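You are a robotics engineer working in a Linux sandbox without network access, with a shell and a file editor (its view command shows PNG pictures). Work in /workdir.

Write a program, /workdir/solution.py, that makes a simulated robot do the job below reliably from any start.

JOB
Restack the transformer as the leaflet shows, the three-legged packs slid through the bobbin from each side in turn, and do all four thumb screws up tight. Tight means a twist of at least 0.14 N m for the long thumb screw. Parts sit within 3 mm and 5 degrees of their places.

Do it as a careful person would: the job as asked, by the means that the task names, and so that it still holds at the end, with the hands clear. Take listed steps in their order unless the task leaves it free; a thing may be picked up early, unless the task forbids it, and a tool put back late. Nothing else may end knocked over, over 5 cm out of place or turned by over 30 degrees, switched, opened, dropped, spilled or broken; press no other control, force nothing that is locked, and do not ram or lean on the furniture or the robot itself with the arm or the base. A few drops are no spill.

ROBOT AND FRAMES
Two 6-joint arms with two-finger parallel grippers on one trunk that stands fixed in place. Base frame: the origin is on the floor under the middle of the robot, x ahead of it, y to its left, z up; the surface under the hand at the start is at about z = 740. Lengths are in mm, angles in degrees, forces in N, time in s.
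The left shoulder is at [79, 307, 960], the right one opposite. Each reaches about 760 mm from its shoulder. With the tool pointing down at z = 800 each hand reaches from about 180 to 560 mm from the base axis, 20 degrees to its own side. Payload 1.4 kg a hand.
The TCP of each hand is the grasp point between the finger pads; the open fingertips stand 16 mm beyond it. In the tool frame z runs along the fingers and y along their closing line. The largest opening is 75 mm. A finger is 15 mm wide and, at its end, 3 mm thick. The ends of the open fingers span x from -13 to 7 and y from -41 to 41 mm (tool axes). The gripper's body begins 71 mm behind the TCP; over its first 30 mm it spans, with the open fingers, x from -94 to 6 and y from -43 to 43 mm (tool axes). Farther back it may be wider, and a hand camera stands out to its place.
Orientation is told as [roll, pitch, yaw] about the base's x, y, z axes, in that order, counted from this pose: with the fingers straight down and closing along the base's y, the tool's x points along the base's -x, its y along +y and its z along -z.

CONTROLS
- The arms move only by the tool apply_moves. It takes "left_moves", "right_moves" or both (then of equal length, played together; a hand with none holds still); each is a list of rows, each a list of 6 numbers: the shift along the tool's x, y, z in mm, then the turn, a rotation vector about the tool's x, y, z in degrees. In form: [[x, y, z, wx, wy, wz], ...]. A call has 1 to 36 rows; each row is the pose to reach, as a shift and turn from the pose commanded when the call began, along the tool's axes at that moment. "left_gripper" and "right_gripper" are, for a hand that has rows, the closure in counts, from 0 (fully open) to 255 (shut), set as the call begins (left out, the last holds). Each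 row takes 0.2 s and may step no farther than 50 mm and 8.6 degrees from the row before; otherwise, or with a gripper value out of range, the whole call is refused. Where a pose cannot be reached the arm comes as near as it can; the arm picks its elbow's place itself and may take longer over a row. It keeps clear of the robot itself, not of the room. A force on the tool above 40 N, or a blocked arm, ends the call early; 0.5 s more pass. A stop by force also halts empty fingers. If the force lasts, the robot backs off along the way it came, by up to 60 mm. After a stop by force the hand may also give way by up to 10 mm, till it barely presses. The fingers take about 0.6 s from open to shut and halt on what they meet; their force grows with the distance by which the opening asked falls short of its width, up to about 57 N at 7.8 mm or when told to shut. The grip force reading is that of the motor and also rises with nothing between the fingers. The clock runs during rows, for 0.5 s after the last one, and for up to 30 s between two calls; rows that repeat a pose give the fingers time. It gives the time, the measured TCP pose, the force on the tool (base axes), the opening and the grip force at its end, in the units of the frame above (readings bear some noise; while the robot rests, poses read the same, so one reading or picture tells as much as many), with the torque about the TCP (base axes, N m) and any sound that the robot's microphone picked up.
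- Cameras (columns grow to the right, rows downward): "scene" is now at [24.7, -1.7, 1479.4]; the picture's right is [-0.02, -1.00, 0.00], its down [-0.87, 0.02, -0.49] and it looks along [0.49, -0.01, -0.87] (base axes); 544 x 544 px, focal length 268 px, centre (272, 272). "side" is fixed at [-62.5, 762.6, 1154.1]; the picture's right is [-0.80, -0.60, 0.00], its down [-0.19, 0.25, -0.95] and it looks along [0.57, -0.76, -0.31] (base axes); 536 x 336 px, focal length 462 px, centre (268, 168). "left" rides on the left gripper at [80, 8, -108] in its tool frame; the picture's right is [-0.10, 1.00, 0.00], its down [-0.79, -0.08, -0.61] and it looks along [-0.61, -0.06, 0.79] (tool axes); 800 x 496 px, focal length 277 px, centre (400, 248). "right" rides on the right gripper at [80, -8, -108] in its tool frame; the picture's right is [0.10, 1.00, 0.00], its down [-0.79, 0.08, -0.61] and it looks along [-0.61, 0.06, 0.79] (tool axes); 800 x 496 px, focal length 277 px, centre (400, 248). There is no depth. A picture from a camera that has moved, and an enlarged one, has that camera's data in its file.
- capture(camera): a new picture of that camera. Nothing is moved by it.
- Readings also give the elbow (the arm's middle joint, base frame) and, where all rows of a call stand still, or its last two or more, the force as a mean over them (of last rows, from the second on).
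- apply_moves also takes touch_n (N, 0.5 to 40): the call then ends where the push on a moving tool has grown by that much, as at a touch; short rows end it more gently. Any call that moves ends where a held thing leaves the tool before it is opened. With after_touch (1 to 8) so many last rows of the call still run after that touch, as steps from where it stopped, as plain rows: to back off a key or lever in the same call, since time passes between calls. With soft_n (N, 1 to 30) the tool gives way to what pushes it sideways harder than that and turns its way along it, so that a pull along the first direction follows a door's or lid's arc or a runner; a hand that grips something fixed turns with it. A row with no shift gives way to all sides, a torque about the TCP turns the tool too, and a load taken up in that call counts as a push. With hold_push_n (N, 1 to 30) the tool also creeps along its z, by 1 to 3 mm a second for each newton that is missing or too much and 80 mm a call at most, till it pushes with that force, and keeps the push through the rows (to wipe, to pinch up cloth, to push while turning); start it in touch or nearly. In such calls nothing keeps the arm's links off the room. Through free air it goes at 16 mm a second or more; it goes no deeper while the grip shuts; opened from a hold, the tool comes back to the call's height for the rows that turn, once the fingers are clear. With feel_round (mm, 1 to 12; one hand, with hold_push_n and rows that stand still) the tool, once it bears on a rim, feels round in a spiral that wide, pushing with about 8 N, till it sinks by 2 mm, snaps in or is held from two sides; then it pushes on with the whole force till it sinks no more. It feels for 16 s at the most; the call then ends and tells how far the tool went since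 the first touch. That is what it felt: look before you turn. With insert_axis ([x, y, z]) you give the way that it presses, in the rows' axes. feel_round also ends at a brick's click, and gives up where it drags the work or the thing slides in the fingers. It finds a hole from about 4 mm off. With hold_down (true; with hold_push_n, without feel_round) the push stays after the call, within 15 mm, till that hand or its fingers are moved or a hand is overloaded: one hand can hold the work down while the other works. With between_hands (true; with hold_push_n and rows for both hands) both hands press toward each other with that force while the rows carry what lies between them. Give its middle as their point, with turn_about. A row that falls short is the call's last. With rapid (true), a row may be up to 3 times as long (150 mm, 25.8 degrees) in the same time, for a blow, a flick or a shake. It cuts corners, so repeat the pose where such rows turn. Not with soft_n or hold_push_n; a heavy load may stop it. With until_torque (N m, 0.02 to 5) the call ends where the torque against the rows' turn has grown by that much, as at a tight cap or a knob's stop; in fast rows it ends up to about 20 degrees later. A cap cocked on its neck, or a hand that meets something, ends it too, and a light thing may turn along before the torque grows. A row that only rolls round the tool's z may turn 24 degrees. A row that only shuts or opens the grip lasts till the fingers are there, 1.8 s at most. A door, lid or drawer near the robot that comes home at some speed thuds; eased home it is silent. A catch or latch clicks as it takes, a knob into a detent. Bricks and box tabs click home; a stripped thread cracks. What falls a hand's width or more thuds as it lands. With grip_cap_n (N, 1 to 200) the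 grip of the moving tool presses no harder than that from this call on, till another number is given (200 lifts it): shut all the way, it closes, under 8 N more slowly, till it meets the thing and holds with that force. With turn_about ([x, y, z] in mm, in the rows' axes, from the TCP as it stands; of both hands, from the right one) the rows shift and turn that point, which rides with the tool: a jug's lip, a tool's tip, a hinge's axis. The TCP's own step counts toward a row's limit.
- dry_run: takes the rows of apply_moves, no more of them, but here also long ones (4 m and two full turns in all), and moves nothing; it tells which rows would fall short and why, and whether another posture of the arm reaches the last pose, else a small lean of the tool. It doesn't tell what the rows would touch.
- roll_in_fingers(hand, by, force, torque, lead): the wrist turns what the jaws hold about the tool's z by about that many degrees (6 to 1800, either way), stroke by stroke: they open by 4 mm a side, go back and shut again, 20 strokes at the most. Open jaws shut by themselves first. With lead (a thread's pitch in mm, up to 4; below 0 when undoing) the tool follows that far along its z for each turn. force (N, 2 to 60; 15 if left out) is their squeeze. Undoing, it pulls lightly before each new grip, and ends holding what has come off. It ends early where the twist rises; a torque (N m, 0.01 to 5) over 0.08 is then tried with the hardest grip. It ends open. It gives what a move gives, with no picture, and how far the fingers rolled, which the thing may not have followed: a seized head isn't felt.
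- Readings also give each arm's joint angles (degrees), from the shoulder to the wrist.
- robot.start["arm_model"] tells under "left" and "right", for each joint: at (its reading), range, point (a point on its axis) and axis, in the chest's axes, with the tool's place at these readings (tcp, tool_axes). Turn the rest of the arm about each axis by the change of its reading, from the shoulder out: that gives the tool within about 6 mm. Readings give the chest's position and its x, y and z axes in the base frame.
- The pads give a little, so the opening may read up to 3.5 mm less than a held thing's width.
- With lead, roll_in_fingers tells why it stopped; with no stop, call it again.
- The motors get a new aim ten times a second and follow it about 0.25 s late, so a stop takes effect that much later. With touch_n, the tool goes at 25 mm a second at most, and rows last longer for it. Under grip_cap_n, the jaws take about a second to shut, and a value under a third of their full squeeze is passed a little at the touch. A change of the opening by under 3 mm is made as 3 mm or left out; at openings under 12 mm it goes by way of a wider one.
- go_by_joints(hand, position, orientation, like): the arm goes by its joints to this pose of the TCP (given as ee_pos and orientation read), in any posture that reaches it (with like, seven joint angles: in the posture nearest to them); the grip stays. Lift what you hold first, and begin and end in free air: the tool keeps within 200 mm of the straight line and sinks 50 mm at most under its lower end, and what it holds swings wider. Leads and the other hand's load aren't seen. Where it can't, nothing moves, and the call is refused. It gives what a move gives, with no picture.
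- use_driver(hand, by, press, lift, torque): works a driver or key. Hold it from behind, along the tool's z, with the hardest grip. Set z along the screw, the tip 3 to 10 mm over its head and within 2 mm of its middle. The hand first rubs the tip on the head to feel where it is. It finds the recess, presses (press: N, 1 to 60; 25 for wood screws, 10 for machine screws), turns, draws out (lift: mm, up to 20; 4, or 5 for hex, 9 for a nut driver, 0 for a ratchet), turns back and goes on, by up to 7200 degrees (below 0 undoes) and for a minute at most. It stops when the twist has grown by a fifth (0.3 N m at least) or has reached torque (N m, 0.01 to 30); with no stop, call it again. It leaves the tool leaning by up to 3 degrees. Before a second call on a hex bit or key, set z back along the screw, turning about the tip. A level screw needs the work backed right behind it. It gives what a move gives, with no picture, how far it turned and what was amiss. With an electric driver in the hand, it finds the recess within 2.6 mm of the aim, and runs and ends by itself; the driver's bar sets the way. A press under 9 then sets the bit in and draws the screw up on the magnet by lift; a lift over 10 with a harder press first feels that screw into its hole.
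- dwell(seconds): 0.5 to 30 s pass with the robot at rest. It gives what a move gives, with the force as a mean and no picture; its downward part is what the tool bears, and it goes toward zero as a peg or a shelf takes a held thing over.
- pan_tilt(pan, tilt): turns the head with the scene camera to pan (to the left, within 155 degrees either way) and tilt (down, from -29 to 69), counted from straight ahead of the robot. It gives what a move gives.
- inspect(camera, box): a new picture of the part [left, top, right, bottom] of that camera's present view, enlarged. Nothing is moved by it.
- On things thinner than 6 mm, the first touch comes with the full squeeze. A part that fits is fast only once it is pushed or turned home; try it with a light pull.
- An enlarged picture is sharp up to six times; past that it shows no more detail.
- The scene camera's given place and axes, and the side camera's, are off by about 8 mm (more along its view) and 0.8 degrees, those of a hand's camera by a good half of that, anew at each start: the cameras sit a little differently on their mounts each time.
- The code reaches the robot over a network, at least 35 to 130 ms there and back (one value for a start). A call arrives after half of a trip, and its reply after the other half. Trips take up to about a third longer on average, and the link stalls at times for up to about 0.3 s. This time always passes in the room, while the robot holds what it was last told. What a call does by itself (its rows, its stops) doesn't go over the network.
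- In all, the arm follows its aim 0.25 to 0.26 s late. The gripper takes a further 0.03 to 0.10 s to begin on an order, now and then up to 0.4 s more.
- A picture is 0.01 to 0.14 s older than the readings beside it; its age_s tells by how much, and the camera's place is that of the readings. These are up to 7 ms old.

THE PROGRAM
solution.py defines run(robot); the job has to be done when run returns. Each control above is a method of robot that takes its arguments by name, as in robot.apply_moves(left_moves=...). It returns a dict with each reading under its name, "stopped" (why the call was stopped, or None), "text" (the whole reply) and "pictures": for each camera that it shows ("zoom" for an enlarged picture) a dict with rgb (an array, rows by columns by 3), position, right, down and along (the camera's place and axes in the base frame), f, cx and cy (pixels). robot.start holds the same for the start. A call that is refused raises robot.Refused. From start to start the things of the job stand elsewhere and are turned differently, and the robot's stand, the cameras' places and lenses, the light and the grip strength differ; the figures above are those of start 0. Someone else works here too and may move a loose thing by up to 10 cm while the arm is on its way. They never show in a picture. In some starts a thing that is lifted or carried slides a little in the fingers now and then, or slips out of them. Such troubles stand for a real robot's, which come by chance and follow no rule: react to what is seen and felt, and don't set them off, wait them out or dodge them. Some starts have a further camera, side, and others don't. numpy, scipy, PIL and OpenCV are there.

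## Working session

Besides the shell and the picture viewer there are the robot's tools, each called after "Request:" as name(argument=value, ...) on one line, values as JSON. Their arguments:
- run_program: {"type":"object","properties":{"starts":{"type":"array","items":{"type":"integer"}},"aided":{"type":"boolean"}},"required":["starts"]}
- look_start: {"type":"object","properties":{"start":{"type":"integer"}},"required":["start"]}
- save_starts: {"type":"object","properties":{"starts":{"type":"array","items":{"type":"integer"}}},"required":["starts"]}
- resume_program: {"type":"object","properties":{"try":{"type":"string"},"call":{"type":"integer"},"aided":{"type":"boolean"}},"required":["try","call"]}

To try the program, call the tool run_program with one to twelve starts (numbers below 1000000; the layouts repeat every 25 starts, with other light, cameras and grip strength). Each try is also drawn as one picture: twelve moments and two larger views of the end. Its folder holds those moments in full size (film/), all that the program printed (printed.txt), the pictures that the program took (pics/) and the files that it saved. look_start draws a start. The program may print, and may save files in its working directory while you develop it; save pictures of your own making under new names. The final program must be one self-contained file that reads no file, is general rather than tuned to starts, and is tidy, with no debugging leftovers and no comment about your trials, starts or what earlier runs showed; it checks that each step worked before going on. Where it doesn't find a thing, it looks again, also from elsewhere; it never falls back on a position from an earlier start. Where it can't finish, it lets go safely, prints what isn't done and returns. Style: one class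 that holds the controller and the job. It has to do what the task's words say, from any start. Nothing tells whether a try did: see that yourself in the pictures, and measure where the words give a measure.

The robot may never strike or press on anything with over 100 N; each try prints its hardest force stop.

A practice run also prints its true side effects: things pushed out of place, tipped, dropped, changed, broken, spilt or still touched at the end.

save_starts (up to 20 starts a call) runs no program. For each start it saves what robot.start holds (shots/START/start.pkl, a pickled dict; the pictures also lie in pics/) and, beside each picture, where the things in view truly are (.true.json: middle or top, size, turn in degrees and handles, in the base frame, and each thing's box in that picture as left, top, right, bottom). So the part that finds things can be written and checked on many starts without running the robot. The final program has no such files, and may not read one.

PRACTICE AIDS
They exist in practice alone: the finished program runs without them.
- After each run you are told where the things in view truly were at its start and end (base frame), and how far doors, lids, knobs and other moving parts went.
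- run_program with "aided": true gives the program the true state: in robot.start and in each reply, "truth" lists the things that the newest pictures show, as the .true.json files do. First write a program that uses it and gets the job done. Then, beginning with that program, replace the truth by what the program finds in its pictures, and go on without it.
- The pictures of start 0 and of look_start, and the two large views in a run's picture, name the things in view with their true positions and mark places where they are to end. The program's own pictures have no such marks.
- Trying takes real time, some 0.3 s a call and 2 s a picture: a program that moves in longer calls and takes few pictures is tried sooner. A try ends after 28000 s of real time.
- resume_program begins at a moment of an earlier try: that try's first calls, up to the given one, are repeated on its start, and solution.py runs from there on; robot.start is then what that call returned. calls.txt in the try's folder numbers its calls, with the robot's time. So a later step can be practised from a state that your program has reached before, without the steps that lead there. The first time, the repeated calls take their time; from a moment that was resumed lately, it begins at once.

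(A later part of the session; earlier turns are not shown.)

```bash
cd /workdir && sed -n 1,270p src/job2.py
```

```text
    # ------------------------------------------------------------ planning a grip
    def place_costs(self, hand, places, step):
        """The cost of each tool pose (step's poses by grips) for letting go; without end where the arm doesn't reach."""
        at_goal, at_entry = self.joints_for(hand, places), self.joints_for(hand, shifted(places, step["entry"] + 7 * step["outward"] + [0, 0, 15]))
        costs = np.maximum(strain(at_goal), strain(at_entry)) + step["costs"][:, None] - 0.7 * places[..., :3, 0] @ step["outward"]
        costs += 0.6 * (1 + places[..., 2, 2]) + np.abs(at_goal[..., 4] - 90) / 60
        if step["watched"]:
            costs += 9 * np.maximum(SIDE[hand] * places[..., 1, 2] + 0.55, 0) + 12 * np.maximum(np.abs(places[..., 2, 2]) - 0.35, 0)
        return np.where(np.minimum(reserve(at_goal), reserve(at_entry)) > 4, costs, np.inf)

    def plan(self, thing, T, step, hands=tuple(SIDE), near=None):
        """The cheapest way to take the part from T to one of the step's poses, or None."""
        x, y, _ = (inv(self.board) @ T)[:3, 3]
        cornered = thing["kind"] is SCREW and not step["watched"] and x > RACK[0] and RACK[2] - 35 < y < RACK[3] + 35
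        picks, widths, costs = grip_options(thing["kind"], T, cornered)
        goals, world, options = step["poses"], self.surroundings(without=thing), []
        if near is not None:
            costs = costs + [np.linalg.norm(twist(P, near)) / 25 for P in picks]
        for hand in hands if len(picks) and len(goals) else ():
            q = self.joints_for(hand, picks)
            able = np.flatnonzero(np.minimum(reserve(q), reserve(self.joints_for(hand, shifted(picks, 40 * way_out(picks)))) + 3) > (2 if cornered else 4))
            total = (costs + strain(q))[able] + self.place_costs(hand, goals[:, None] @ (inv(T) @ picks[able]), step) - SIDE[hand] * T[1, 3] / 800
            options += [(total[g, i], hand, able[i], g) for g, i in np.argwhere(np.isfinite(total))]

        @lru_cache(maxsize=None)
        def at_pick(hand, i):
            rooms = []
            for spare in (12, 6):
                opening = min(int(widths[i]) + spare, 75)
                room = min(self.room_at(hand, hand_bulk(opening), shifted(picks[i], d * way_out(picks[i])), world, 6) for d in (0, 14, 34))
                rooms.append((0.4 * (6 - room) + (12 - spare) / 6 if room > 1.2 else np.inf, opening))
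            return min(rooms)[0] + 1.5 * self.screened(hand, picks[i], thing["kind"], T), min(rooms)[1]

        best = None
        for cost, hand, i, g in sorted(options, key=lambda option: option[0]):
            if best and cost >= best["cost"] - 0.3:
                break
            cost += at_pick(hand, i)[0]
            if cost < (best["cost"] if best else np.inf):
                room = self.room_to_place(hand, goals[g] @ inv(T) @ picks[i], widths[i], step, world)
                if room > 1.0 and (not best or cost + 0.4 * (6 - room) < best["cost"]):
                    best = {"cost": cost + 0.4 * (6 - room), "hand": hand, "pick": picks[i], "opening": at_pick(hand, i)[1],
                            "width": widths[i], "goal": goals[g]}
        return best

    def screened(self, hand, pick, kind, T):
        """The share of a part at T that the rack or the work hides from the hand's camera over its grip."""
        eye = (shifted(pick, 30 * way_out(pick)) @ self.mount(hand))[:3, 3]
        return hidden(move(T, kind["points"][::4]), eye, self.fixed_solids()).mean()

    def room_to_place(self, hand, T, width, step, world):
        """The hand's clearance, beyond what the step needs, as it lets go at T; none if it hides from the scene camera what that has to watch."""
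        if step["watched"]:
            shank = step["poses"][0, :3, 3] - [(0, 0, depth) for depth in (40, 30, 20, 10)]
            if hidden(shank, self.scene_pose[:3, 3], self.arm_solids(hand, shifted(T, step["entry"]))).any():
                return 0.0
        room, spare, wide = 6.0, 4.0 * step["watched"], min(int(width) + step["kind"]["release"] - 1, 75)
        for opening, at in ((wide, T), (int(width), T), (int(width), shifted(T, step["entry"])), (wide, shifted(T, 20 * way_out(T)))):
            if room > 0:
                room = min(room, self.room_at(hand, hand_bulk(opening), at, world, 6 + spare) - spare)
        if step.get("deep") and room > 1.1:
            room = min(room, max(1.1, 2 + self.room_at(hand, hand_bulk(wide), lifted(T, -DEEPER), world, 6) / 1.5))
        return room

    def goal_for(self, step, otherwise=None):
        """The step's cheapest pose for the part as it is held."""
        hand, world = self.held["hand"], self.surroundings()
        places = step["poses"] @ inv(self.held["grip"])
        costs = self.place_costs(hand, places[:, None], step)[:, 0]
        for g in np.argsort(costs)[:np.isfinite(costs).sum()]:
            if self.room_to_place(hand, places[g], self.held["width"], step, world) > 0.5:
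                return step["poses"][g]
        return otherwise

    def free_spots(self, thing):
        """Clear places on the board within easy reach, one for each hand."""
        taken = bulk([(self.work, ORIGIN), (RACK_SHAPE, self.board)] + self.rails + self.items(thing))["points"][:, :2]
        spots = move(self.board, [(x, y, 0) for x in range(-125, 106, 15) for y in range(-345, 346, 15)])[:, :2]
        room = np.array([np.linalg.norm(taken - spot, axis=1).min() for spot in spots])
        middles = [move(inv(self.foot_pose()), [380, 60 * SIDE[hand], TABLE_HEIGHT])[:2] for hand in SIDE]
        return [spots[np.argmin(np.linalg.norm(spots - middle, axis=1) + 12 * np.maximum(58 - room, 0))] for middle in middles]

    def step_aside(self, thing, rests, then=None):
        """A move that lays the part on the board; each pose is priced by the move that is to follow from there.
        A straight pack or a bracket may be let go aslant, since it tips onto its broad face."""
        kind, poses, costs = thing["kind"], [], []
        for spot in self.free_spots(thing):
            for rest, yaw in [(rest, yaw) for rest in rests for yaw in range(0, kind["period"], 30)]:
                plan = self.plan(thing, laid_down(kind, turn("z", yaw) @ rest, spot, self.board), then) if then else {"cost": 0.0}
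                for slant in (0, 22, -22, 42, -42)[:5 if rest is LEVEL and kind["long_axis"] == 0 else 1] if plan else ():
                    T = laid_down(kind, turn("z", yaw) @ rest @ turn("x", slant), spot, self.board)
                    poses += [T @ twin for twin in twins_of(kind)]
                    costs += [plan["cost"] + abs(slant) / 20] * len(twins_of(kind))
        return {"kind": kind, "poses": np.array(poses), "costs": np.array(costs), "entry": np.array([0, 0, 14.0]), "outward": np.zeros(3), "watched": False}

    def choose(self, step):
        """The part to take next, its move and the plan for that: the step itself, or else a move aside that makes the step easy."""
        kind = step["kind"]
        if not self.loose(kind):
            self.search_for(kind)
        options, aside = [], step
        for rests in (None, kind["rests"][:1], kind["rests"]):
            if rests:
                aside = self.step_aside(self.loose(kind)[0], rests, aside)
            plans = [(t, aside, self.plan(t, t["T"], aside)) for t in self.loose(kind)]
            options += [(plan["cost"] + (move_ is not step) + t.get("failures", 0), t, move_, plan) for t, move_, plan in plans if plan]
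            log('  options', [round(o[0], 1) for o in options])  #D
            if options and (rests or min(option[0] for option in options) < 6):
                return min(options, key=lambda option: option[0])[1:]
        for thing in [t for t in self.things if not t["placed"] and (t["kind"] is kind or np.linalg.norm(t["T"][:2, 3]) < 95)]:
            hand = self.nearer_hand(thing["T"][:3, 3])
            if self.view_from_above(hand, move(thing["T"], thing["kind"]["points"][::4])):
                self.look_at(hand, thing, 12)
            self.look_for(hand, thing)
        raise RuntimeError("no hand can take a %s" % kind["name"])

    def nearer_hand(self, point):
        return "left" if move(self.foot_pose(), point)[1] > 0 else "right"

    def loose(self, kind):
        return [t for t in self.things if t["kind"] is kind and not t["placed"]]

    def placed(self, kind):
        return [t for t in self.things if t["kind"] is kind and t["placed"]]

    def search_for(self, kind):
        """Looks for a missing part, with the scene camera and then with the hands' cameras."""
        self.survey()
        for spot in [(150, -220), (165, 0), (40, 0), (160, 220), (0, -380), (0, 380), (-130, -150), (-130, 150), (0, -200), (0, 200)]:
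            if self.loose(kind):
                return
            points = move(self.board, [(spot[0] + x, spot[1] + y, BOARD_Z + 2) for x in (-20, 0, 20) for y in (-60, 0, 60)])
            hand = self.nearer_hand(points[4])
            if self.view_from_above(hand, points):
                self.notice(self.picture(hand, points, 70), 10, [kind])
        if not self.loose(kind):
            self.ghosts = []
            raise RuntimeError("a %s is nowhere to be seen" % kind["name"])

    # ------------------------------------------------------------ taking a part
    def sight_board(self, hand, view, place, radius):
        """Corrects the hand's pose by all that should show round a place on the board; gives the correction if it is too doubtful to make."""
        frame = pose(None, place)
        items = [(self.work, ORIGIN), (FIXTURE, self.board)] + [(m, T) for m, T in self.rails + self.items(self.held) if np.linalg.norm(T[:3, 3] - place) < 220]
        model, spread = joined(items, view, frame), np.array([0.35, 0.35, 0.3, 0.04, 0.04, 0.05]) * radius
        starts = [frame] + search(model, [shifted(frame, k * radius * unit(view["T"][:3, 3] - place)) for k in (-0.6, -0.3, 0, 0.3, 0.6)], view, radius, keep=6)
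        fit = max((refine(model, T, [view], spread, frame, (2.5, 1.6, 1.2, 0.8)) for T in starts), key=evidence)
        log('  board', round(fit["match"], 2), fit["count"], twist(fit["T"], frame))  #D
        return self.anchor(hand, view, fit["T"] @ inv(frame)) if trusted(fit) else fit["T"] @ inv(frame)

    def look_at(self, hand, thing, radius):
        """Measures a lying part, and its neighbours, with the hand's camera; tells whether it is there, or hidden as it should be."""
        view = self.picture(hand, move(thing["T"], thing["kind"]["points"]), 55)
        doubtful = self.sight_board(hand, view, thing["T"][:3, 3], radius)
        keep(self, view, 'look')  #D
        if self.in_view(thing, view) < 0.3:
            return True
        score, T = self.refit(thing, view, radius)
        if score < (LIKELY if radius > 5 else LIKELY - 0.08):
            return False
        if doubtful is not None and np.linalg.norm((doubtful @ thing["T"] - T)[:2, 3]) < 1.5:
            self.anchor(hand, view, doubtful)
            T = self.settled(thing["kind"], inv(doubtful) @ T, view)
        thing["T"] = T
        for other in self.things if radius > 5 else ():
            if other is not thing and not other["placed"] and self.in_view(other, view) > 0.6:
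                score, T = self.refit(other, view, 6)
                if score > LIKELY + 0.1:
                    other["T"] = T
        self.discover(view, [thing["kind"]] if radius > 5 else [])
        return True

    def view_from_above(self, hand, points):
        """Brings the hand's camera to where it sees the points from above; tells whether there is such a place."""
        T = self.viewpoint(hand, points, lambda direction, q: strain(q) + 3 * direction[2], (190, 240), self.fixed_solids(), 30, (50, 65, 80, 90))
        if T is not None:
            self.park(OTHER[hand])
            self.travel(hand, T, 25)
        return T is not None

    def pick(self, thing, step, plan):
        """Takes the part, looking again on the way down; gives the plan as carried out, or None."""
        hand, kind = plan["hand"], thing["kind"]
        self.park(OTHER[hand])
        if self.screened(hand, plan["pick"], kind, thing["T"]) > 0.4 and self.view_from_above(hand, move(thing["T"], kind["points"][::4])):
            if not self.look_at(hand, thing, 12):
                return self.look_for(hand, thing)
            plan = self.plan(thing, thing["T"], step, (hand,), plan["pick"])
            if plan is None:
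                return None
        self.travel(hand, shifted(plan["pick"], 42 * way_out(plan["pick"])))
        self.jaws(hand, plan["opening"])
        for height, radius in ((42, 12), (16, 4)):
            if radius < 5:
                self.approach(hand, shifted(plan["pick"], height * way_out(plan["pick"])), 8 * way_out(plan["pick"]), 2.5, tries=2)
            if not self.look_at(hand, thing, radius):
                self.withdraw(hand)
                return self.look_for(hand, thing)
            earlier, plan = plan, self.plan(thing, thing["T"], step, (hand,), plan["pick"])
            if plan is None or np.linalg.norm(twist(plan["pick"], earlier["pick"])) > (25 if radius > 5 else 12):
                return self.withdraw(hand)
            if plan["opening"] != earlier["opening"]:
                self.jaws(hand, plan["opening"])
        if not self.grasp(hand, thing, plan["pick"], plan["width"], plan["opening"]):
            return None
        self.glide_near(hand, shifted(plan["pick"], 35 * way_out(plan["pick"])), 8)
        self.measure_grip(self.picture(hand, move(self.pose_of(thing), kind["points"]), 12))
        return plan

    def grasp(self, hand, thing, T, width, opening):
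        """Brings the open fingers to T and shuts them on the part; tells whether they hold it."""
        self.approach(hand, T, 7 * way_out(T), (1.3, 1.3, 0.8), FINGER_MARKS[:2] * [1, 0.4, 1])
        log('  at pick', twist(self.tool_pose(hand), T))  #D
        grip = inv(T) @ thing["T"]
        grip[[0, 2], 3] = (inv(self.tool_pose(hand)) @ thing["T"])[[0, 2], 3]
        if thing["kind"] is SCREW and width == HEAD_HEIGHT:
            grip[:3, :3] = from_rotvec(np.degrees(np.cross(grip[:3, 2], [0, np.sign(grip[1, 2]), 0]))) @ grip[:3, :3]
        self.jaws(hand, 0, 7, grip_cap_n=thing["kind"]["force"])
        log('  gripped', self.opening(hand), self.reply[hand + "_grip_force"])  #D
        if not self.has_width(hand, width):
            self.jaws(hand, opening, 3)
            self.withdraw(hand)
            return False
        thing.update(hand=hand, grip=grip, width=width, match=0.0, placed=False)
        self.held = thing
        return True

    def has_width(self, hand, width):
        return max(width - 4, 0.25) < self.opening(hand) < width + 2.5

    def withdraw(self, hand, height=35):
        self.resume_step(hand)
        T = self.tool_pose(hand)
        self.glide_near(hand, shifted(T, height * way_out(T)), 10)

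    def look_for(self, hand, thing):
        """Forgets a part that is not where it was, and looks round for it."""
        self.things = [t for t in self.things if t is not thing]
        self.ghosts.append(thing["T"][:3, 3])
        self.notice(self.picture(hand, thing["T"][None, :3, 3], 130), 8, [thing["kind"]])

    def measure_grip(self, view):
        """Fits the held part in the view, also if it has slid in the fingers."""
        thing, kind = self.held, self.held["kind"]
        hand, T = thing["hand"], self.pose_of(thing)
        P = self.tool_pose(hand)
        views = [crop(view, T[:3, 3], 90, self.known_solids(thing))]
        axes = np.kron(np.eye(2), P[:3, :3].T)
        loose = axes.T @ np.diag(1 / np.array([4, 1, 4, 2, kind["pivot"], 2]) ** 2) @ axes
        fit = refine(kind, T, views, 16 * loose, None, (1.0, 0.6, 0.4, 0.3))

        def worth(item):
            return evidence(item) - 1.5 * twist(item["T"], T) @ loose @ twist(item["T"], T)

        if fit["match"] < 0.9 * thing["match"] or not thing["match"]:
            pivots = [P @ grip for grip in pivoted(thing["grip"], 18 if kind["pivot"] > 4 else 0)]
            need = worth(fit) + (0.06 if thing["match"] else -0.02) * fit["count"]
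            for start in [T] + search(kind, pivots, views[0], 9):
                wide = refine(kind, start, views, loose, None, (2.5, 1.6, 1.0, 0.6, 0.4, 0.3))
                if worth(wide) > need:
                    fit = max(wide, polish(kind, wide, views, loose, T), key=worth)
                    need = worth(fit)
        log('  grip', round(fit["match"], 2), fit["count"], twist(inv(P) @ fit["T"], thing["grip"]))  #D
        if fit["match"] > 0.4:
            thing["grip"], thing["match"] = inv(P) @ fit["T"], fit["match"]

    # ------------------------------------------------------------ putting a part in its place
    def sight_work(self, hand, radius):
        """A picture of the work, by which the hand's pose is corrected."""
```

```bash
cd /workdir && sed -n 271,520p src/job2.py
```

```text
        points = np.vstack([FOOT["points"]] + [move(self.pose_of(t), t["kind"]["points"]) for t in self.things if t["placed"] or t is self.held])
        view = self.picture(hand, points, 2 + radius)
        fit = self.fit_foot(view, radius)
        if not trusted(dict(fit, match=fit["match"] - 0.08)):
            fit = max(fit, self.fit_foot(view, 14), key=lambda item: item["match"])
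        log('  work', hand, round(fit["match"], 2), fit.get("count"), twist(fit["T"], ORIGIN))  #D
        if fit["match"] > 0.3 and np.linalg.norm(fit["T"][:3, 3]) > 1.2:
            self.anchor(hand, view, fit["T"])
            fit = self.fit_foot(view, 4)
            log('   again', round(fit["match"], 2), fit.get("count"), twist(fit["T"], ORIGIN))  #D
        if not trusted(fit):
            keep(self, view, 'nofoot')  #D
            raise RuntimeError("the foot doesn't show in the %s hand's picture" % hand)
        self.anchor(hand, view, fit["T"])
        return view

    def sight_load(self, radius):
        """Measures where the held part is over the work; a screw is seen by the other hand, since its head hides it from above."""
        thing, hand = self.held, self.held["hand"]
        if thing["kind"] is SCREW:
            views = self.two_views(OTHER[hand])
            pivots = [self.tool_pose(hand) @ T for T in pivoted(thing["grip"], 18 if radius > 5 else 6)]
            T = self.fit_screw(thing, views, pivots, radius + 4)
            if T is None:
                raise RuntimeError("the screw doesn't show in the fingers")
            log('  grip', twist(inv(self.tool_pose(hand)) @ T, thing["grip"]))  #D
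            thing["grip"] = inv(self.tool_pose(hand)) @ T
        else:
            views = [self.sight_work(hand, radius)]
            self.measure_grip(views[0])
        for view in views:  #D
            keep(self, view, 'work')  #D
        return views

    def measure_placed(self, thing, views, radius=2.0, least=0.35):
        """Measures where a part lies on its level in the stack; tells whether it shows there."""
        kind, T = thing["kind"], thing["T"]
        views = [crop(view, T[:3, 3], 80, self.known_solids(thing)) for view in views]
        starts = [shifted(T, (x, y, 0)) for x, y in ((0, 0), (1.2, 0), (-1.2, 0), (0, 1.5), (0, -1.5))] + search(kind, [T], views[0], radius, True, 0.3)
        fits = [refine(kind, start, views, (radius, radius, 0.01, 0.01, 0.01, 1.5 * radius), T, (1, 0.6, 0.4, 0.3)) for start in starts]
        fit = max(fits, key=evidence)
        log('  placed', kind["name"], round(fit["match"], 2), fit["count"], twist(fit["T"], thing["goal"])[[0, 1, 5]])  #D
        if fit["match"] > least:
            thing["T"] = fit["T"]
        return fit["match"] > least

    def is_at(self, goal, tolerance):
        """Whether the held part rests within the tolerance of a pose."""
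        thing = self.held
        miss = self.miss(thing["hand"], goal @ inv(thing["grip"]), move(thing["grip"], thing["kind"]["marks"]))
        log('  at', twist(self.pose_of(thing), goal), miss, truths(self.pose_of(thing)[:3, 3], 4))  #D
        return bool((miss < tolerance).all())

    def bring(self, goal, run_up, tolerance, tries=4):
        """Brings the held part to a pose by the readings."""
        thing = self.held
        return self.approach(thing["hand"], goal @ inv(thing["grip"]), run_up, tolerance, move(thing["grip"], thing["kind"]["marks"]), tries)

    def steer(self, goal, run_up, tolerance, rounds=4):
        """Brings the held part to a pose, checked by pictures; tells whether it rests there."""
        for _ in range(rounds):
            self.bring(goal, run_up, tolerance)
            self.sight_load(3)
            if self.is_at(goal, tolerance):
                return True
        return False

    def carry(self, *goals, **options):
        self.glide(self.held["hand"], *[goal @ inv(self.held["grip"]) for goal in goals], **options)

    def side_step(self, outward):
        """A run-up from above and from one side, by which the play in the first joint of the holding arm is taken up."""
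        across = turn("z", self.joints(self.held["hand"])[0])[:, 1]
        return 5 * np.copysign(1, across @ outward) * across + [0, 0, 3]

    def seat_bobbin(self, goal, entry):
        """Lowers the bobbin into the frame; from the frame's rim it is lifted and aimed anew."""
        for _ in range(6):
            self.steer(shifted(goal, entry), self.side_step((1, 0, 0)), (0.55, 0.55, 1.2), 3)
            self.carry(lifted(goal, 6), step=2.5)
            if self.pose_of(self.held)[2, 3] < goal[2, 3] + 8:
                self.carry(lifted(goal, 0.8), step=2.5)
                self.sight_load(3)
                if self.is_at(goal, 2.5):
                    return
        raise RuntimeError("the bobbin doesn't go into the frame")

    def enter_bobbin(self, goal, outward):
        """Feeds the first millimetres of a three-legged pack into the bobbin, swaying till its legs pass the flange; the arm sinks as it sways."""
        sways, rise = ((32.4, 0), (31.7, 1.4), (31, -1.4), (30.3, 1.4), (29.6, -1.4), (29, 0), (28, 0)), 0.8
        for _ in range(5):
            self.steer(shifted(goal, 35 * outward), 5 * outward + [0, 0, 0.5], (0.9, 1.6, 0.75), 3)
            self.carry(*[shifted(goal, depth * outward + [x, 0, rise]) for depth, x in sways], step=1.5)
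            self.sight_load(3)
            if self.is_at(shifted(goal, 28 * outward), (1.8, 2.2, 1.6)):
                return
            rise = np.clip(rise + 0.7 * (goal - self.pose_of(self.held))[2, 3], -0.8, 2.2)
        raise RuntimeError("a three-legged pack doesn't enter the bobbin")

    def slide_in(self, goal, outward):
        """Slides a three-legged pack through the bobbin, clear of the layer below, in short moves."""
        hand, level = self.held["hand"], lifted(goal, 2.5 if goal[2, 3] < STACK_Z - LAYER else 1.2)
        self.enter_bobbin(level, outward)
        for depth in (20, 12, 4):
            station = shifted(level, depth * outward)
            self.carry(station, step=2.5)
            if not self.is_at(station, (2.5, 3.5, 3.2)):
                raise RuntimeError("a three-legged pack sticks in the bobbin")
            self.learn(hand, station @ inv(self.held["grip"]))
        self.sight_load(3)
        if not self.steer(lifted(goal, 0.9), 3.5 * outward, (0.7, 0.8, 1.0), 2) and not self.is_at(goal, (1.5, 2.5, 2.5)):
            raise RuntimeError("a three-legged pack doesn't go all the way in")

    def lay_on_stack(self, goal, outward):
        """Brings a straight pack or a bracket over its place and up to the bobbin's flange; sets it right if it is then seen askew."""
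        thing, hand, near = self.held, self.held["hand"], shifted(goal, 0.6 * outward + [0, 0, 1.0])
        run_up, tolerance = 3 * outward + [0, 0, 2.5], (0.55, 1.0, 0.9)
        self.steer(near, run_up, tolerance, 3)
        for _ in range(5):
            if not self.is_at(near, (1.2, 2.0, 1.6)):
                raise RuntimeError("a %s doesn't come to its place" % thing["kind"]["name"])
            self.carry(shifted(goal, -1.2 * outward + [0, 0, 0.8]), step=0.7)
            if not self.measure_placed(thing, self.leave(goal), 4):
                break
            if (np.abs(twist(thing["T"], goal)[[0, 1, 5]]) < (2.2 if thing["kind"] is BRACKET else 1.4, 2.2, 2.5)).all():
                return
            self.grasp(hand, thing, thing["T"] @ inv(thing["grip"]), thing["width"], thing["width"] + 8)
            if not self.held:
                break
            self.bring(near, run_up, tolerance)
            self.sight_work(hand, 3)
            self.bring(near, run_up, tolerance)
        thing["placed"] = False
        raise RuntimeError("a %s doesn't lie in its place" % thing["kind"]["name"])

    def let_go(self):
        thing = self.held
        thing["T"] = self.pose_of(thing)
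        self.held, self.retreat = None, None
        self.jaws(thing["hand"], thing["width"] + thing["kind"]["release"], 3)
        self.withdraw(thing["hand"], 25)

    def leave(self, goal):
        """Lets the part go in its place; gives a view of it from above that."""
        thing = self.held
        self.let_go()
        T = pose(turn("z", rotvec(thing["T"] @ inv(goal))[2]) @ goal[:3, :3], (*thing["T"][:2, 3], goal[2, 3]))
        thing.update(placed=True, goal=goal, T=T, flush=False, snug=False, doubted=False)
        view = self.sight_work(thing["hand"], 4)
        keep(self, view, 'left')  #D
        log('  TRUTH', truths(goal[:3, 3], 16))  #D
        return [view]

    def place(self, step, goal):
        """Puts the held part in its place."""
        thing, hand, outward = self.held, self.held["hand"], step["outward"]
        entry = shifted(goal, step["entry"])
        self.travel(hand, shifted(entry, 5 * outward + [0, 0, 18]) @ inv(thing["grip"]), 12)
        self.sight_load(8)
        self.steer(shifted(entry, 3 * outward + [0, 0, 3]), 4 * outward + [0, 0, 3], 2.0, 1)
        self.retreat = shifted(entry, 4 * outward) @ inv(thing["grip"])
        if thing["kind"] is BOBBIN:
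            self.seat_bobbin(goal, step["entry"])
            self.measure_placed(thing, self.leave(goal))
        elif thing["kind"] is E_PACK:
            self.slide_in(goal, outward)
            self.measure_placed(thing, self.leave(goal))
        else:
            self.lay_on_stack(goal, outward)

    def lay_down(self, aside):
        """Lays the held part on the board, at one of the move's poses."""
        thing, hand, goal = self.held, self.held["hand"], self.goal_for(aside)
        if goal is None:
            raise RuntimeError("there is no place to lay a %s down" % thing["kind"]["name"])
        self.travel(hand, lifted(goal, 22) @ inv(thing["grip"]), 12)
        view = self.picture(hand, np.vstack([FOOT["points"], move(self.pose_of(thing), thing["kind"]["points"])]), 10)
        fit = self.fit_foot(view, 8)
        if fit["match"] > 0.5:
            self.anchor(hand, view, fit["T"])
        self.measure_grip(view)
        self.bring(lifted(goal, 8), (0, 0, 6), 1.5, 2)
        self.carry(lifted(goal, 0.5), step=2.5)
        self.let_go()
        if thing["kind"]["long_axis"] == 0 and max((goal @ twin)[2, 2] for twin in thing["kind"]["twins"]) > 0.7:
            thing["T"] = laid_down(thing["kind"], turn("z", bearing(goal[:3, 0])), thing["T"][:2, 3], self.board)

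    def back_off(self):
        """Finds out whether the part is still held, and takes the hands back from the work."""
        thing = self.held
        if thing:
            hand = thing["hand"]
            self.resume_step(hand)
            self.jaws(hand, 0, 2)
            if not self.has_width(hand, thing["width"]):
                self.things, self.held = [t for t in self.things if t is not thing], None
                self.jaws(hand, thing["width"] + 8, 3)
            elif self.retreat is not None:
                self.glide_near(hand, self.retreat, 3)
        self.retreat = None
        for hand in SIDE:
            if self.tool_pose(hand)[2, 3] < 110:
                if not self.holds(hand) and self.reply[hand + "_grip_force"] > 3:
                    self.resume_step(hand)
                    self.jaws(hand, self.opening(hand) + 14, 3)
                self.withdraw(hand, 25)

    def put_away(self):
        """Lays what is held on the board."""
        thing = self.held
        if thing:
            with suppress(RuntimeError):
                self.park(OTHER[thing["hand"]])
            thing["match"] = 0.0
            self.measure_grip(self.picture(thing["hand"], move(self.pose_of(thing), thing["kind"]["points"]), 15))
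            aside = self.step_aside(thing, thing["kind"]["rests"])
            if self.goal_for(aside) is None:
                upright = tool(0, -15) @ thing["grip"]
                aside = self.step_aside(thing, [upright[:3, :3], turn("z", 180) @ upright[:3, :3]])
            self.lay_down(aside)

    def set_down(self):
        """Lowers what is held till it touches something, and lets it go there."""
        thing = self.held
        if thing:
            points = move(self.pose_of(thing), thing["kind"]["points"])
            self.resume_step(thing["hand"])
            with suppress(RuntimeError):
                self.carry(lifted(self.pose_of(thing), (floor_height(points, self.board) - points[:, 2]).max()), step=4, touch_n=15)
            self.let_go()

    def recover(self):
        self.back_off()
        self.put_away()
        if self.rails:
            self.survey()

    def do_step(self, step):
        """Takes a part of the step's kind and puts it in its place, or first lays it where it is easier to take."""
        thing, move_, plan = self.choose(step)
        log('STEP' if move_ is step else 'ASIDE', step["kind"]["name"], plan["hand"], round(plan["cost"], 1), twist(thing["T"], ORIGIN), self.joints_for(plan["hand"], plan["pick"]).round(), self.joints_for(plan["hand"], plan["goal"] @ inv(thing["T"]) @ plan["pick"]).round())  #D
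        plan = self.pick(thing, move_, plan)
        if plan is None:
            thing["failures"] = thing.get("failures", 0) + 1
        elif move_ is not step:
            self.lay_down(move_)
        elif step["kind"] is SCREW:
            self.put_screw(self.goal_for(step, plan["goal"]))
        else:
            self.place(step, self.goal_for(step, plan["goal"]))
```

```bash
cd /workdir && cat src/job3.py
```

```text
    # ------------------------------------------------------------ squaring the stack
    def come_over(self, sites, yaws, opening=75):
        """Brings a hand over the first of some sites at the stack; gives the hand, its poses at the sites, and its view."""
        world, options = self.surroundings(), []
        hover = max(STACK_Z + 13 - sites[0][2], 32)
        for hand in SIDE:
            for yaw, pitch in [(yaw, pitch) for yaw in yaws for pitch in range(-48, 1, 8)]:
                poses = [top_grip(np.array(site, float), yaw, pitch) for site in sites]
                q = self.joints_for(hand, np.array(poses + [lifted(poses[0], hover + 18)]))
                if reserve(q).min() > 4 and all(self.room_at(hand, hand_bulk(opening), T, world, 6) > 1.5 for T in poses):
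                    options.append((strain(q).sum() + abs(pitch) / 40 + np.abs(q[-1] - self.joints(hand)).max() / 200, hand, poses))
        if not options:
            raise RuntimeError("no hand can square the stack")
        _, hand, poses = min(options, key=lambda option: option[0])
        log('SQUARE', hand, self.joints_for(hand, poses[0]).round(), twist(poses[0], ORIGIN))  #D
        self.park(OTHER[hand])
        self.travel(hand, lifted(poses[0], hover + 18))
        self.jaws(hand, opening)
        for radius, tolerance in ((8, 1.5), (3, 0.8)):
            view = self.sight_work(hand, radius)
            self.approach(hand, lifted(poses[0], hover - 4), (0, 0, 6), tolerance, tries=3)
        keep(self, view, 'over')  #D
        return hand, poses, view

    def squeeze(self, hand, T, width, force=25):
        """Presses the stack from both sides, to that width at the most; gives a view of it from above."""
        above = self.tool_pose(hand)[2, 3] + 13 - T[2, 3]
        self.approach(hand, T, (0, 0, 6), 0.7, tries=3)
        found = self.jaws(hand, 0, 8, grip_cap_n=force)
        log('  squeezed', found, self.reply[hand + "_grip_force"], truths([0, 0, 36], 26))  #D
        self.jaws(hand, 75, 3)
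        self.glide(hand, lifted(T, above), step=10)
        if found > width:
            raise RuntimeError("the stack doesn't close up")
        return self.sight_work(hand, 5)

    def close_stack(self):
        """Presses each straight pack and its three-legged one together; from then on the packs count as one body with the foot."""
        hand, (T,), _ = self.come_over([(0, 0, -1)], (0,))
        view = self.squeeze(hand, T, 56.5)
        self.things, self.work = [t for t in self.things if not t["kind"]["rails"]], STACK
        self.measure_placed(self.placed(BOBBIN)[0], [view])

    def square_ends(self, bracket):
        """Brings the ends of the packs and of a bracket flush, so that their holes are in line."""
        hand, (T,), _ = self.come_over([(0, 0.9 * bracket["goal"][1, 3], -1)], (90, -90))
        bracket["T"][0, 3] *= 0.5
        self.measure_placed(bracket, [self.squeeze(hand, T, 67.5)], 3)
        bracket["flush"] = True

    def press_brackets(self):
        """Presses the brackets against the bobbin, since they lie close to tipping off the stack, and sees to one that has tipped."""
        screws, brackets = self.placed(SCREW), [t for t in self.placed(BRACKET) if len(self.beside(SCREW, t["goal"])) < 2]
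        hand, (T,), view = self.come_over([(-10 if screws else 0, 0, STACK_Z + 6)], (0,))
        for bracket in brackets:
            if not (self.measure_placed(bracket, [view], 3) or self.measure_placed(bracket, [self.sight_work(hand, 5)], 5, 0.32)):
                if self.beside(SCREW, bracket["goal"]):
                    return self.push_back(bracket)
                bracket["placed"] = False
                return self.survey()
        if len(brackets) == 2:
            view = self.squeeze(hand, T, 64.5, 12)
            keep(self, view, 'pressed')  #D
        for bracket in brackets:
            self.measure_placed(bracket, [view], 3)
            bracket["snug"] = True

    def push_back(self, bracket):
        """Sweeps the shut fingers along a bracket that has swung off the stack about its one screw."""
        side, bracket["T"] = np.sign(bracket["goal"][1, 3]), np.array(bracket["goal"])
        hand, path, _ = self.come_over([(x, y * side, 25) for x, y in ((35, 68), (0, 55), (-12, 47))], (0,), 0)
        onward = clearance(hand_bulk(0), path[-1], bulk([(BRACKET, bracket["goal"])])) + 2
        self.glide(hand, *path, step=5)
        end = shifted(path[-1], (0, -side * onward, 0))
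        for _ in range(4):
            self.glide(hand, end, step=1.5)
            short = side * (self.tool_pose(hand) - end)[1, 3]
            log('  pushed', onward, twist(self.tool_pose(hand), path[-1]), self.reply[hand + "_wrist_force"])  #D
            if short < 2:
                break
            self.learn(hand, end)
        self.glide(hand, path[-1], lifted(path[-1], 45), step=6)
        bracket["snug"] = False

    # ------------------------------------------------------------ putting the screws in
    def post_watcher(self, hand, hole):
        """Sets the hand's camera where it sees over the hole, across the scene camera's line of sight."""
        other = OTHER[hand]
        points = np.array([(*hole[:2], z) for z in range(37, 100, 6)] + [(x, y, PLATE_Z + 1) for x in (-47, 47) for y in (-67, 67)])
        blockers = self.known_solids(self.held) + self.arm_solids(other, self.tool_pose(other)) + self.arm_solids(other, lifted(self.tool_pose(other), -25))
        ahead = unit((hole - self.scene_pose[:3, 3])[:2])

        def cost(direction, q):
            return strain(q) + 1 / (1.02 - (unit(direction[:2]) @ ahead) ** 2) + 10 * (direction[2] + 0.62) ** 2

        T = self.viewpoint(hand, points, cost, (190, 240, 310), blockers, 35, (22, 30, 38, 48))
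        if T is None:
            raise RuntimeError("the %s hand's camera can't get a view of the stack" % hand)
        log('  post', hand, (T @ self.mount(hand))[:3, 3].round(), self.joints_for(hand, T).round())  #D
        self.travel(hand, T, 25)

    def two_views(self, hand):
        """The work as the hand's camera and the scene camera see it."""
        view = self.picture("scene", np.array([(0, 0, 30.0)]))
        fit = self.fit_foot_on_board(view, [ORIGIN], 8)
        log('  scene', round(fit["match"], 2), fit["count"], twist(fit["T"], ORIGIN))  #D
        view["T"] = inv(fit["T"]) @ view["T"]
        return [self.sight_work(hand, 8), view]

    def fit_screw(self, thing, views, guesses, radius):
        """The screw's pose near the guesses, as the views show it, or None."""
        middle = guesses[len(guesses) // 2]
        views = [crop(view, move(middle, (0, 0, -25)), 55 + radius, self.known_solids(thing)) for view in views]
        starts = [middle] + [T for first, second in (views, views[::-1]) for start in search(SCREW, guesses, first, radius, keep=3)
                             for T in search(SCREW, [start], second, radius, keep=1)]
        spread = (radius, radius, radius, 6, 6, 0.1)
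        fit = max((refine(SCREW, T, views, spread, middle, (2.5, 1.6, 1.0, 0.6, 0.4, 0.3)) for T in starts), key=evidence)
        fit = polish(SCREW, fit, views, spread, middle)
        log('  screw', round(fit["match"], 2), fit["count"], move(fit["T"], (0, 0, -60)), rotvec(fit["T"] @ inv(pose(turn("z", bearing(fit["T"][:3, 0])))))[:2], 'centre', move(fit["T"], (0, 0, -27)), truths(move(fit["T"], (0, 0, -27)), 14))  #D
        return fit["T"] if fit["match"] > 0.42 and fit["count"] > 40 else None

    def beside(self, kind, T):
        """The placed parts of a kind on the same side of the bobbin as T."""
        return [t for t in self.placed(kind) if t["goal"][1, 3] * T[1, 3] > 0]

    def bracket_hole(self, goal, views):
        """How far from the screw's goal the bracket's hole is seen."""
        bracket, least = self.beside(BRACKET, goal)[0], 0.27 if self.beside(SCREW, goal) else 0.33
        if not (self.measure_placed(bracket, views, 3) or self.measure_placed(bracket, self.two_views(OTHER[self.held["hand"]]), 5, least) or bracket["doubted"]):
            bracket.update(snug=False, doubted=True)
            raise RuntimeError("a bracket doesn't show in its place")
        holes = move(bracket["T"], [(x, 0, 0) for x in (HOLE_X, -HOLE_X)]) - goal[:3, 3]
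        return min(holes * [1, 1, 0], key=np.linalg.norm)

    def toward_arm(self, inward, across=0.0):
        """A level shift toward the holding arm's shoulder, and across that."""
        return turn("z", self.joints(self.held["hand"])[0]) @ [-inward, across, 0]

    def hover(self, goal):
        """Brings the held screw to rest just over the bracket's hole, a little short of it, since the arm slides outward where it presses."""
        tolerance = (0.8, 0.8, 1.8)
        for _ in range(7):
            hole = self.bracket_hole(goal, self.sight_load(8))
            aim = shifted(goal, hole * max(0.5, 1 - 1 / (np.linalg.norm(hole) + 0.1)) + self.toward_arm(0.7) + [0, 0, 22.5])
            self.retreat = lifted(aim, 8) @ inv(self.held["grip"])
            if self.is_at(aim, tolerance):
                return True
            near = self.is_at(aim, (5, 5, 14))
            self.bring(aim if near else lifted(aim, 8), self.side_step((goal[0, 3], 0, 0)), tolerance if near else 2.5)
        return False

    def lowest_release(self, goal):
        """How far under the goal the hand has room to take a bracket's first screw, which would kick the bracket if it dropped far."""
        hand, world, depth = self.held["hand"], self.surroundings(), 0
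        while depth < DEEPER and not self.beside(SCREW, goal):
            T = lifted(goal, -depth - 2) @ inv(self.held["grip"])
            if reserve(self.joints_for(hand, T)) < 3 or self.room_at(hand, hand_bulk(OPEN_ON_HEAD), T, world, 6) < 4:
                break
            depth += 2
        return -depth

    def lower_screw(self, goal):
        """Lowers the screw in short moves, swaying where it sticks; tells whether it got deep enough to drop by itself."""
        def height():
            return self.pose_of(self.held)[2, 3] - goal[2, 3]

        start, lowest, stuck = self.pose_of(self.held), self.lowest_release(goal), 0
        sways = np.array([(0.7, 0), (2.2, 0), (1.5, 1.4), (1.5, -1.4), (0, 0)])
        self.carry(lifted(start, 16.3 - height()), step=1.5)
        self.is_at(lifted(start, 16.3 - start[2, 3] + goal[2, 3]), 1)  #D
        while height() > lowest + (2.5 if lowest else 4) and stuck < (len(sways) if height() > 9 else 3 if lowest else 1):
            before = height()
            sway = self.toward_arm(*sways[stuck]) * (1 if before > 9 else 0.6)
            self.carry(shifted(goal, sway + [0, 0, max(before - 3.8, lowest - 1)]), step=1.3)
            log('  lower', stuck, lowest, round(before, 1), round(height(), 1), move(self.pose_of(self.held), (0, 0, -60)), self.pose_of(self.held)[:2, 3])  #D
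            stuck = stuck + 1 if height() > before - 1.6 else 0
            if stuck and height() > 9:
                self.sight_load(3)
        if height() < 10 and (stuck or np.linalg.norm((self.pose_of(self.held) - goal)[:2, 3]) > 0.9):
            self.carry(lifted(goal, height() + 0.3), step=1.3)
            log('  centred', move(self.pose_of(self.held), (0, 0, -60)), self.pose_of(self.held)[:2, 3])  #D
        return height() < 10

    def put_screw(self, goal):
        """Lowers the held screw into its hole and lets it drop; from the hole's rim it is lifted and aimed anew."""
        thing, hand = self.held, self.held["hand"]
        self.travel(hand, lifted(goal, 46) @ inv(thing["grip"]), 12)
        self.post_watcher(OTHER[hand], goal[:3, 3])
        for _ in range(5):
            if self.hover(goal) and self.lower_screw(goal):
                break
            self.carry(lifted(self.pose_of(thing), goal[2, 3] + 25 - self.pose_of(thing)[2, 3]), step=3)
        else:
            raise RuntimeError("a screw doesn't go into its hole")
        self.let_go()
        for _ in range(2):
            views = self.two_views(OTHER[hand])
            T = self.fit_screw(thing, views, [pose(None, (*goal[:2, 3], z)) for z in (60, 68, 76)], 8)
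            for view in views:  #D
                keep(self, view, 'left')  #D
            if T is not None and np.linalg.norm(move(T, (0, 0, STACK_Z - T[2, 3]))[:2] - goal[:2, 3]) < 3:
                thing.update(placed=True, goal=goal, T=pose(None, (*goal[:2, 3], T[2, 3])), tightened=0)
                return self.watch_brackets(views)
            self.park(hand)
        raise RuntimeError("a screw doesn't stand in its hole")

    def watch_brackets(self, views):
        """Notes a bracket with one screw in it that has crept outward or doesn't show."""
        for bracket in self.placed(BRACKET):
            if len(self.beside(SCREW, bracket["goal"])) == 1:
                seen = self.measure_placed(bracket, views, 3, 0.3)
                bracket["snug"] = seen and (abs(bracket["T"][1, 3]) < HOLE_Y + 0.3 or len(self.placed(SCREW)) > 2)

    # ------------------------------------------------------------ doing up the screws
    def plan_strokes(self, thing, above):
        """The hand, its lean and the headings between which it can turn the screw, and go the same way above it."""
        world, best = self.surroundings(without=thing), None
        head, yaws = np.r_[thing["goal"][:2, 3], SEATED_Z], np.arange(170, -171, -5.0)
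        for hand in SIDE:
            for pitch in (-15, -24, -33, -42):
                poses = np.array([top_grip(head, yaw, pitch) for yaw in yaws])
                able = np.minimum(reserve(self.joints_for(hand, poses)), reserve(self.joints_for(hand, lifted(poses, above - SEATED_Z)))) > 7
                run = []
                for yaw, T, ok in zip(yaws, poses, able):
                    run = run + [yaw] if ok and self.room_at(hand, hand_bulk(OPEN_ON_HEAD), T, world, 4) > 2 else []
                    merit = min(len(run), 40) * 5 + 1.5 * pitch
                    if len(run) > 6 and (best is None or merit > best[0]):
                        best = merit, hand, pitch, run
        if best is None:
            raise RuntimeError("no hand can turn a screw")
        return best[1], best[2], best[3][0], best[3][-1]

    def set_course(self, thing):
        """Goes through a stroke above the screw, noting at a few headings where the hand truly is; ends with the fingers round the head."""
        above = max(t["T"][2, 3] for t in self.placed(SCREW)) + 15
        hand, pitch, start, end = self.plan_strokes(thing, above + 6)
        yaws = np.linspace(end, start, 2 + int((start - end) / 70))
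        course = {"hand": hand, "pitch": pitch, "axis": thing["goal"][:2, 3], "start": start, "end": end, "yaws": yaws, "fixes": [], "lift": 0.0}
        log('COURSE', hand, pitch, start, end, course["axis"])  #D
        self.park(OTHER[hand])
        self.travel(hand, top_grip(np.r_[course["axis"], above + 6], end, pitch), 12)
        self.jaws(hand, OPEN_ON_HEAD, grip_cap_n=200)
        self.sight_work(hand, 8)
        for earlier, yaw in zip(np.r_[end, yaws], yaws):
            self.circle(course, above, earlier, yaw)
            self.sight_head(hand, thing)
            course["fixes"].append(twist(self.fix[hand], ORIGIN))
        self.approach(hand, top_grip(np.r_[course["axis"], thing["T"][2, 3]], start, pitch), (0, 0, 8), 1.5, tries=3)
        return course

    def course_joints(self, course, height, yaw):
        """The joints for a grip on the head at that height and heading; the hand's correction becomes the one seen there."""
        if course["fixes"]:
            yaws = course["yaws"][:len(course["fixes"])]
            self.fix[course["hand"]] = twisted(ORIGIN, np.array([np.interp(yaw, yaws, column) for column in np.transpose(course["fixes"])]))
        return self.joints_for(course["hand"], top_grip(np.r_[course["axis"], height + course["lift"]], yaw, course["pitch"]))

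    def circle(self, course, height, start, end, sink=0.0, **options):
        """Turns the hand about the screw's axis, easing in and out; the wrist, which follows more slowly than the arm, is led ahead."""
        hand, n = course["hand"], int(abs(end - start) / 11) + 2
        done = np.cumsum(np.r_[0, 0.5, np.ones(n - 2), 0.5]) / (n - 1)
        arm, wrist = (np.array([self.course_joints(course, height - sink * share, start + share * (end - start))
                                for share in np.interp(np.arange(1, n + 2) - lag, np.arange(n + 1), done)]) for lag in (0.45, 0.0))
        if not self.follow(hand, np.c_[arm[:, :3], wrist[:, 3:]], rapid=True, **options):
            raise RuntimeError("the %s arm was stopped: %s" % (hand, self.reply["stopped"]))
        tell(self, course, height - sink, end, 'circle')  #D
        if np.linalg.norm(move(self.tool_pose(hand), PAD)[:2] - course["axis"]) > 8:
            raise RuntimeError("the %s hand doesn't keep to a screw's axis" % hand)

    def return_stroke(self, course, height, yaw):
        """Turns the open hand back to where its strokes begin; the height that it misses there is made up for from then on."""
        hand, start = course["hand"], course["start"]
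        self.circle(course, height, yaw, start, **closure(hand, OPEN_ON_HEAD))
        miss = (self.tool_pose(hand) - top_grip(np.r_[course["axis"], height], start, course["pitch"]))[2, 3]
        course["lift"] = np.clip(course["lift"] - 0.6 * miss, -6, 6)

    def sight_head(self, hand, thing):
        """Measures, with the hand's camera, how high a screw stands in its hole."""
        view = self.sight_work(hand, 5)
        axis = thing["goal"][:2, 3]
        views = [crop(view, np.r_[axis, 55], 45, self.known_solids(thing))]
        fits = [refine(SCREW, pose(None, (*axis, z)), views, (0.6, 0.6, 4, 0.7, 0.7, 0.1), None, (1.6, 1.0, 0.6, 0.4, 0.3))
                for z in np.arange(SEATED_Z, max(thing["T"][2, 3], DROPPED_Z) + 4, 1.5)]
        fit = max(fits, key=evidence)
        log('  head', round(fit["match"], 2), fit["count"], fit["T"][:3, 3], truths(np.r_[axis, 30], 14))  #D
        keep(self, view, 'head')  #D
        if fit["match"] < 0.35:
            raise RuntimeError("a screw's head doesn't show in its place")
        thing["T"] = pose(None, (*axis, fit["T"][2, 3]))
        return fit["T"][2, 3]

    def run_down(self, course, thing):
        """Turns the screw with a light grip till its collar is on the bracket; one that doesn't sink is gripped harder and pushed."""
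        hand, start, end = course["hand"], course["start"], course["end"]
        height, gain, stalls = thing["T"][2, 3], THREAD * (start - end) / 360, 0
        while height > SEATED_Z + (1.0 if stalls else 0.3):
            if stalls > 4:
                raise RuntimeError("a screw doesn't go down")
            push = min(6.0, height - SEATED_Z) if stalls or height > DROPPED_Z + 1.5 else 0.0
            strokes = 2 if push else min(int((height - SEATED_Z) / gain) + 1, int(1.2 / gain) + 1)
            for level in height - gain * np.arange(strokes):
                self.circle(course, level, start, end, gain + push, **closure(hand, HEAD_WIDTH - (6 if push else 2.5)))
                if push:
                    self.jaws(hand, OPEN_ON_HEAD, 2)
                self.return_stroke(course, level - gain, end)
            fix, before, height = self.fix[hand], height, self.sight_head(hand, thing)
            stalls = stalls + 1 if before - height < 0.35 * strokes * gain else 0
            if np.linalg.norm((twist(self.fix[hand], fix))[:2]) > 4:
                raise RuntimeError("the foot has shifted")

    def twist_felt(self, course):
        """The torque on the hand about the screw's axis, the joints' friction included."""
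        hand = course["hand"]
        lever = self.tool_pose(hand)[:2, 3] - course["axis"]
        force = self.reply[hand + "_wrist_force"]
        return self.reply[hand + "_torque"][2] + (lever[0] * force[1] - lever[1] * force[0]) / 1000

    def tighten(self, course, thing):
        """Turns the screw on in short steps, with the hardest grip, till the aimed twist has been felt twice."""
        hand, start, height = course["hand"], course["start"], thing["T"][2, 3]
        steps = [(yaw, yaw - 11) for yaw in np.arange(start, course["end"] + 10, -11)]
        idle = []
        for yaw, onward in steps[:5]:
            self.circle(course, height, yaw, onward)
            idle.append(self.twist_felt(course))
        felt = 0
        for _ in range(int(900 / (11 * len(steps))) + 1):
            self.return_stroke(course, height, onward)
            self.jaws(hand, 0, 4)
            if not self.has_width(hand, HEAD_WIDTH):
                raise RuntimeError("the fingers miss a screw's head")
            for yaw, onward in steps:
                self.circle(course, height, yaw, onward)
                felt += self.twist_felt(course) - np.mean(idle) > AIMED_TWIST
                if felt == 2:
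                    break
            log('  TWIST', np.round(idle, 2), round(self.twist_felt(course), 2), felt)  #D
            self.jaws(hand, OPEN_ON_HEAD, 3)
            if felt == 2:
                return
        raise RuntimeError("a screw doesn't get tight")

    def do_up(self, thing):
        """Runs a screw down and tightens it."""
        course = self.set_course(thing)
        self.run_down(course, thing)
        self.tighten(course, thing)
        if self.sight_head(course["hand"], thing) > SEATED_Z + 1.2:
            raise RuntimeError("a screw is stiff before its collar is down")
        self.withdraw(course["hand"], 22)
        thing["tightened"] += 1

    # ------------------------------------------------------------ the job
    def next_step(self):
        """The leaflet's first step that isn't done; the packs of a squared stack are no longer listed one by one."""
        for step in leaflet_steps():
            if not (self.work is STACK and step["kind"]["rails"]):
                if not any(np.allclose(t["goal"][:3, 3], step["poses"][0, :3, 3]) for t in self.placed(step["kind"])):
                    return step
        return None

    def progress(self):
        packs = E_PACK["count"] + I_PACK["count"] + 1 if self.work is STACK else 0
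        return self.ready + packs + sum(t["placed"] * (1 + t.get("flush", 0) + t.get("tightened", 0)) for t in self.things)

    def advance(self):
        """Does the next piece of the work; tells whether there was one. Each screw is tightened once more when all are tight."""
        step, brackets = self.next_step(), self.placed(BRACKET)
        kind = step and step["kind"]
        if not self.ready:
            self.set_up()
        elif kind is BRACKET and self.work is not STACK:
            self.close_stack()
        elif kind is SCREW and not all(t["flush"] for t in brackets):
            self.square_ends(min(brackets, key=lambda t: t["flush"]))
        elif kind is SCREW and not all(t["snug"] for t in brackets):
            self.press_brackets()
        elif step:
            self.do_step(step)
        else:
            screw = min(self.placed(SCREW), key=lambda t: (t["tightened"], t.get("tries", 0), -t["T"][2, 3]))
            if screw["tightened"] == 2:
                return False
            screw["tries"] = screw.get("tries", 0) + 1
            self.do_up(screw)
        return True

    def left_to_do(self):
        step = self.next_step()
        if step is None:
            return "%d thumb screws are not known to be tight" % sum(not t["tightened"] for t in self.placed(SCREW))
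        return "the next %s and all that follows it are not in place" % step["kind"]["name"]

    def stand_clear(self):
        """Lets go of what is still held, as low as it can, and takes both hands out of the way."""
        for act in (self.back_off, self.put_away, self.set_down, self.park_both):
            try:
                act()
            except self.mishaps as mishap:
                print("While standing clear:", mishap)

    def do_job(self):
        """Works through the leaflet; after a mishap it looks round and takes up the first thing that isn't done."""
        trouble, best, idle = None, 0, 0
        while idle < 14:
            try:
                if trouble:
                    self.recover()
                trouble = None
                if not self.advance():
                    break
            except self.mishaps as mishap:
                log('TROUBLE', mishap, truths(), '' if isinstance(mishap, RuntimeError) else traceback.format_exc())  #D
                trouble = str(mishap)
            if self.progress() > best:  #D
                checkpoint(self, 'p%d' % self.progress())  #D
            best, idle = max(best, self.progress()), 0 if self.progress() > best else idle + 1
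        else:
            print("Not done: %s (%s)." % (self.left_to_do(), trouble or "no grip on it worked"))
        self.stand_clear()
```

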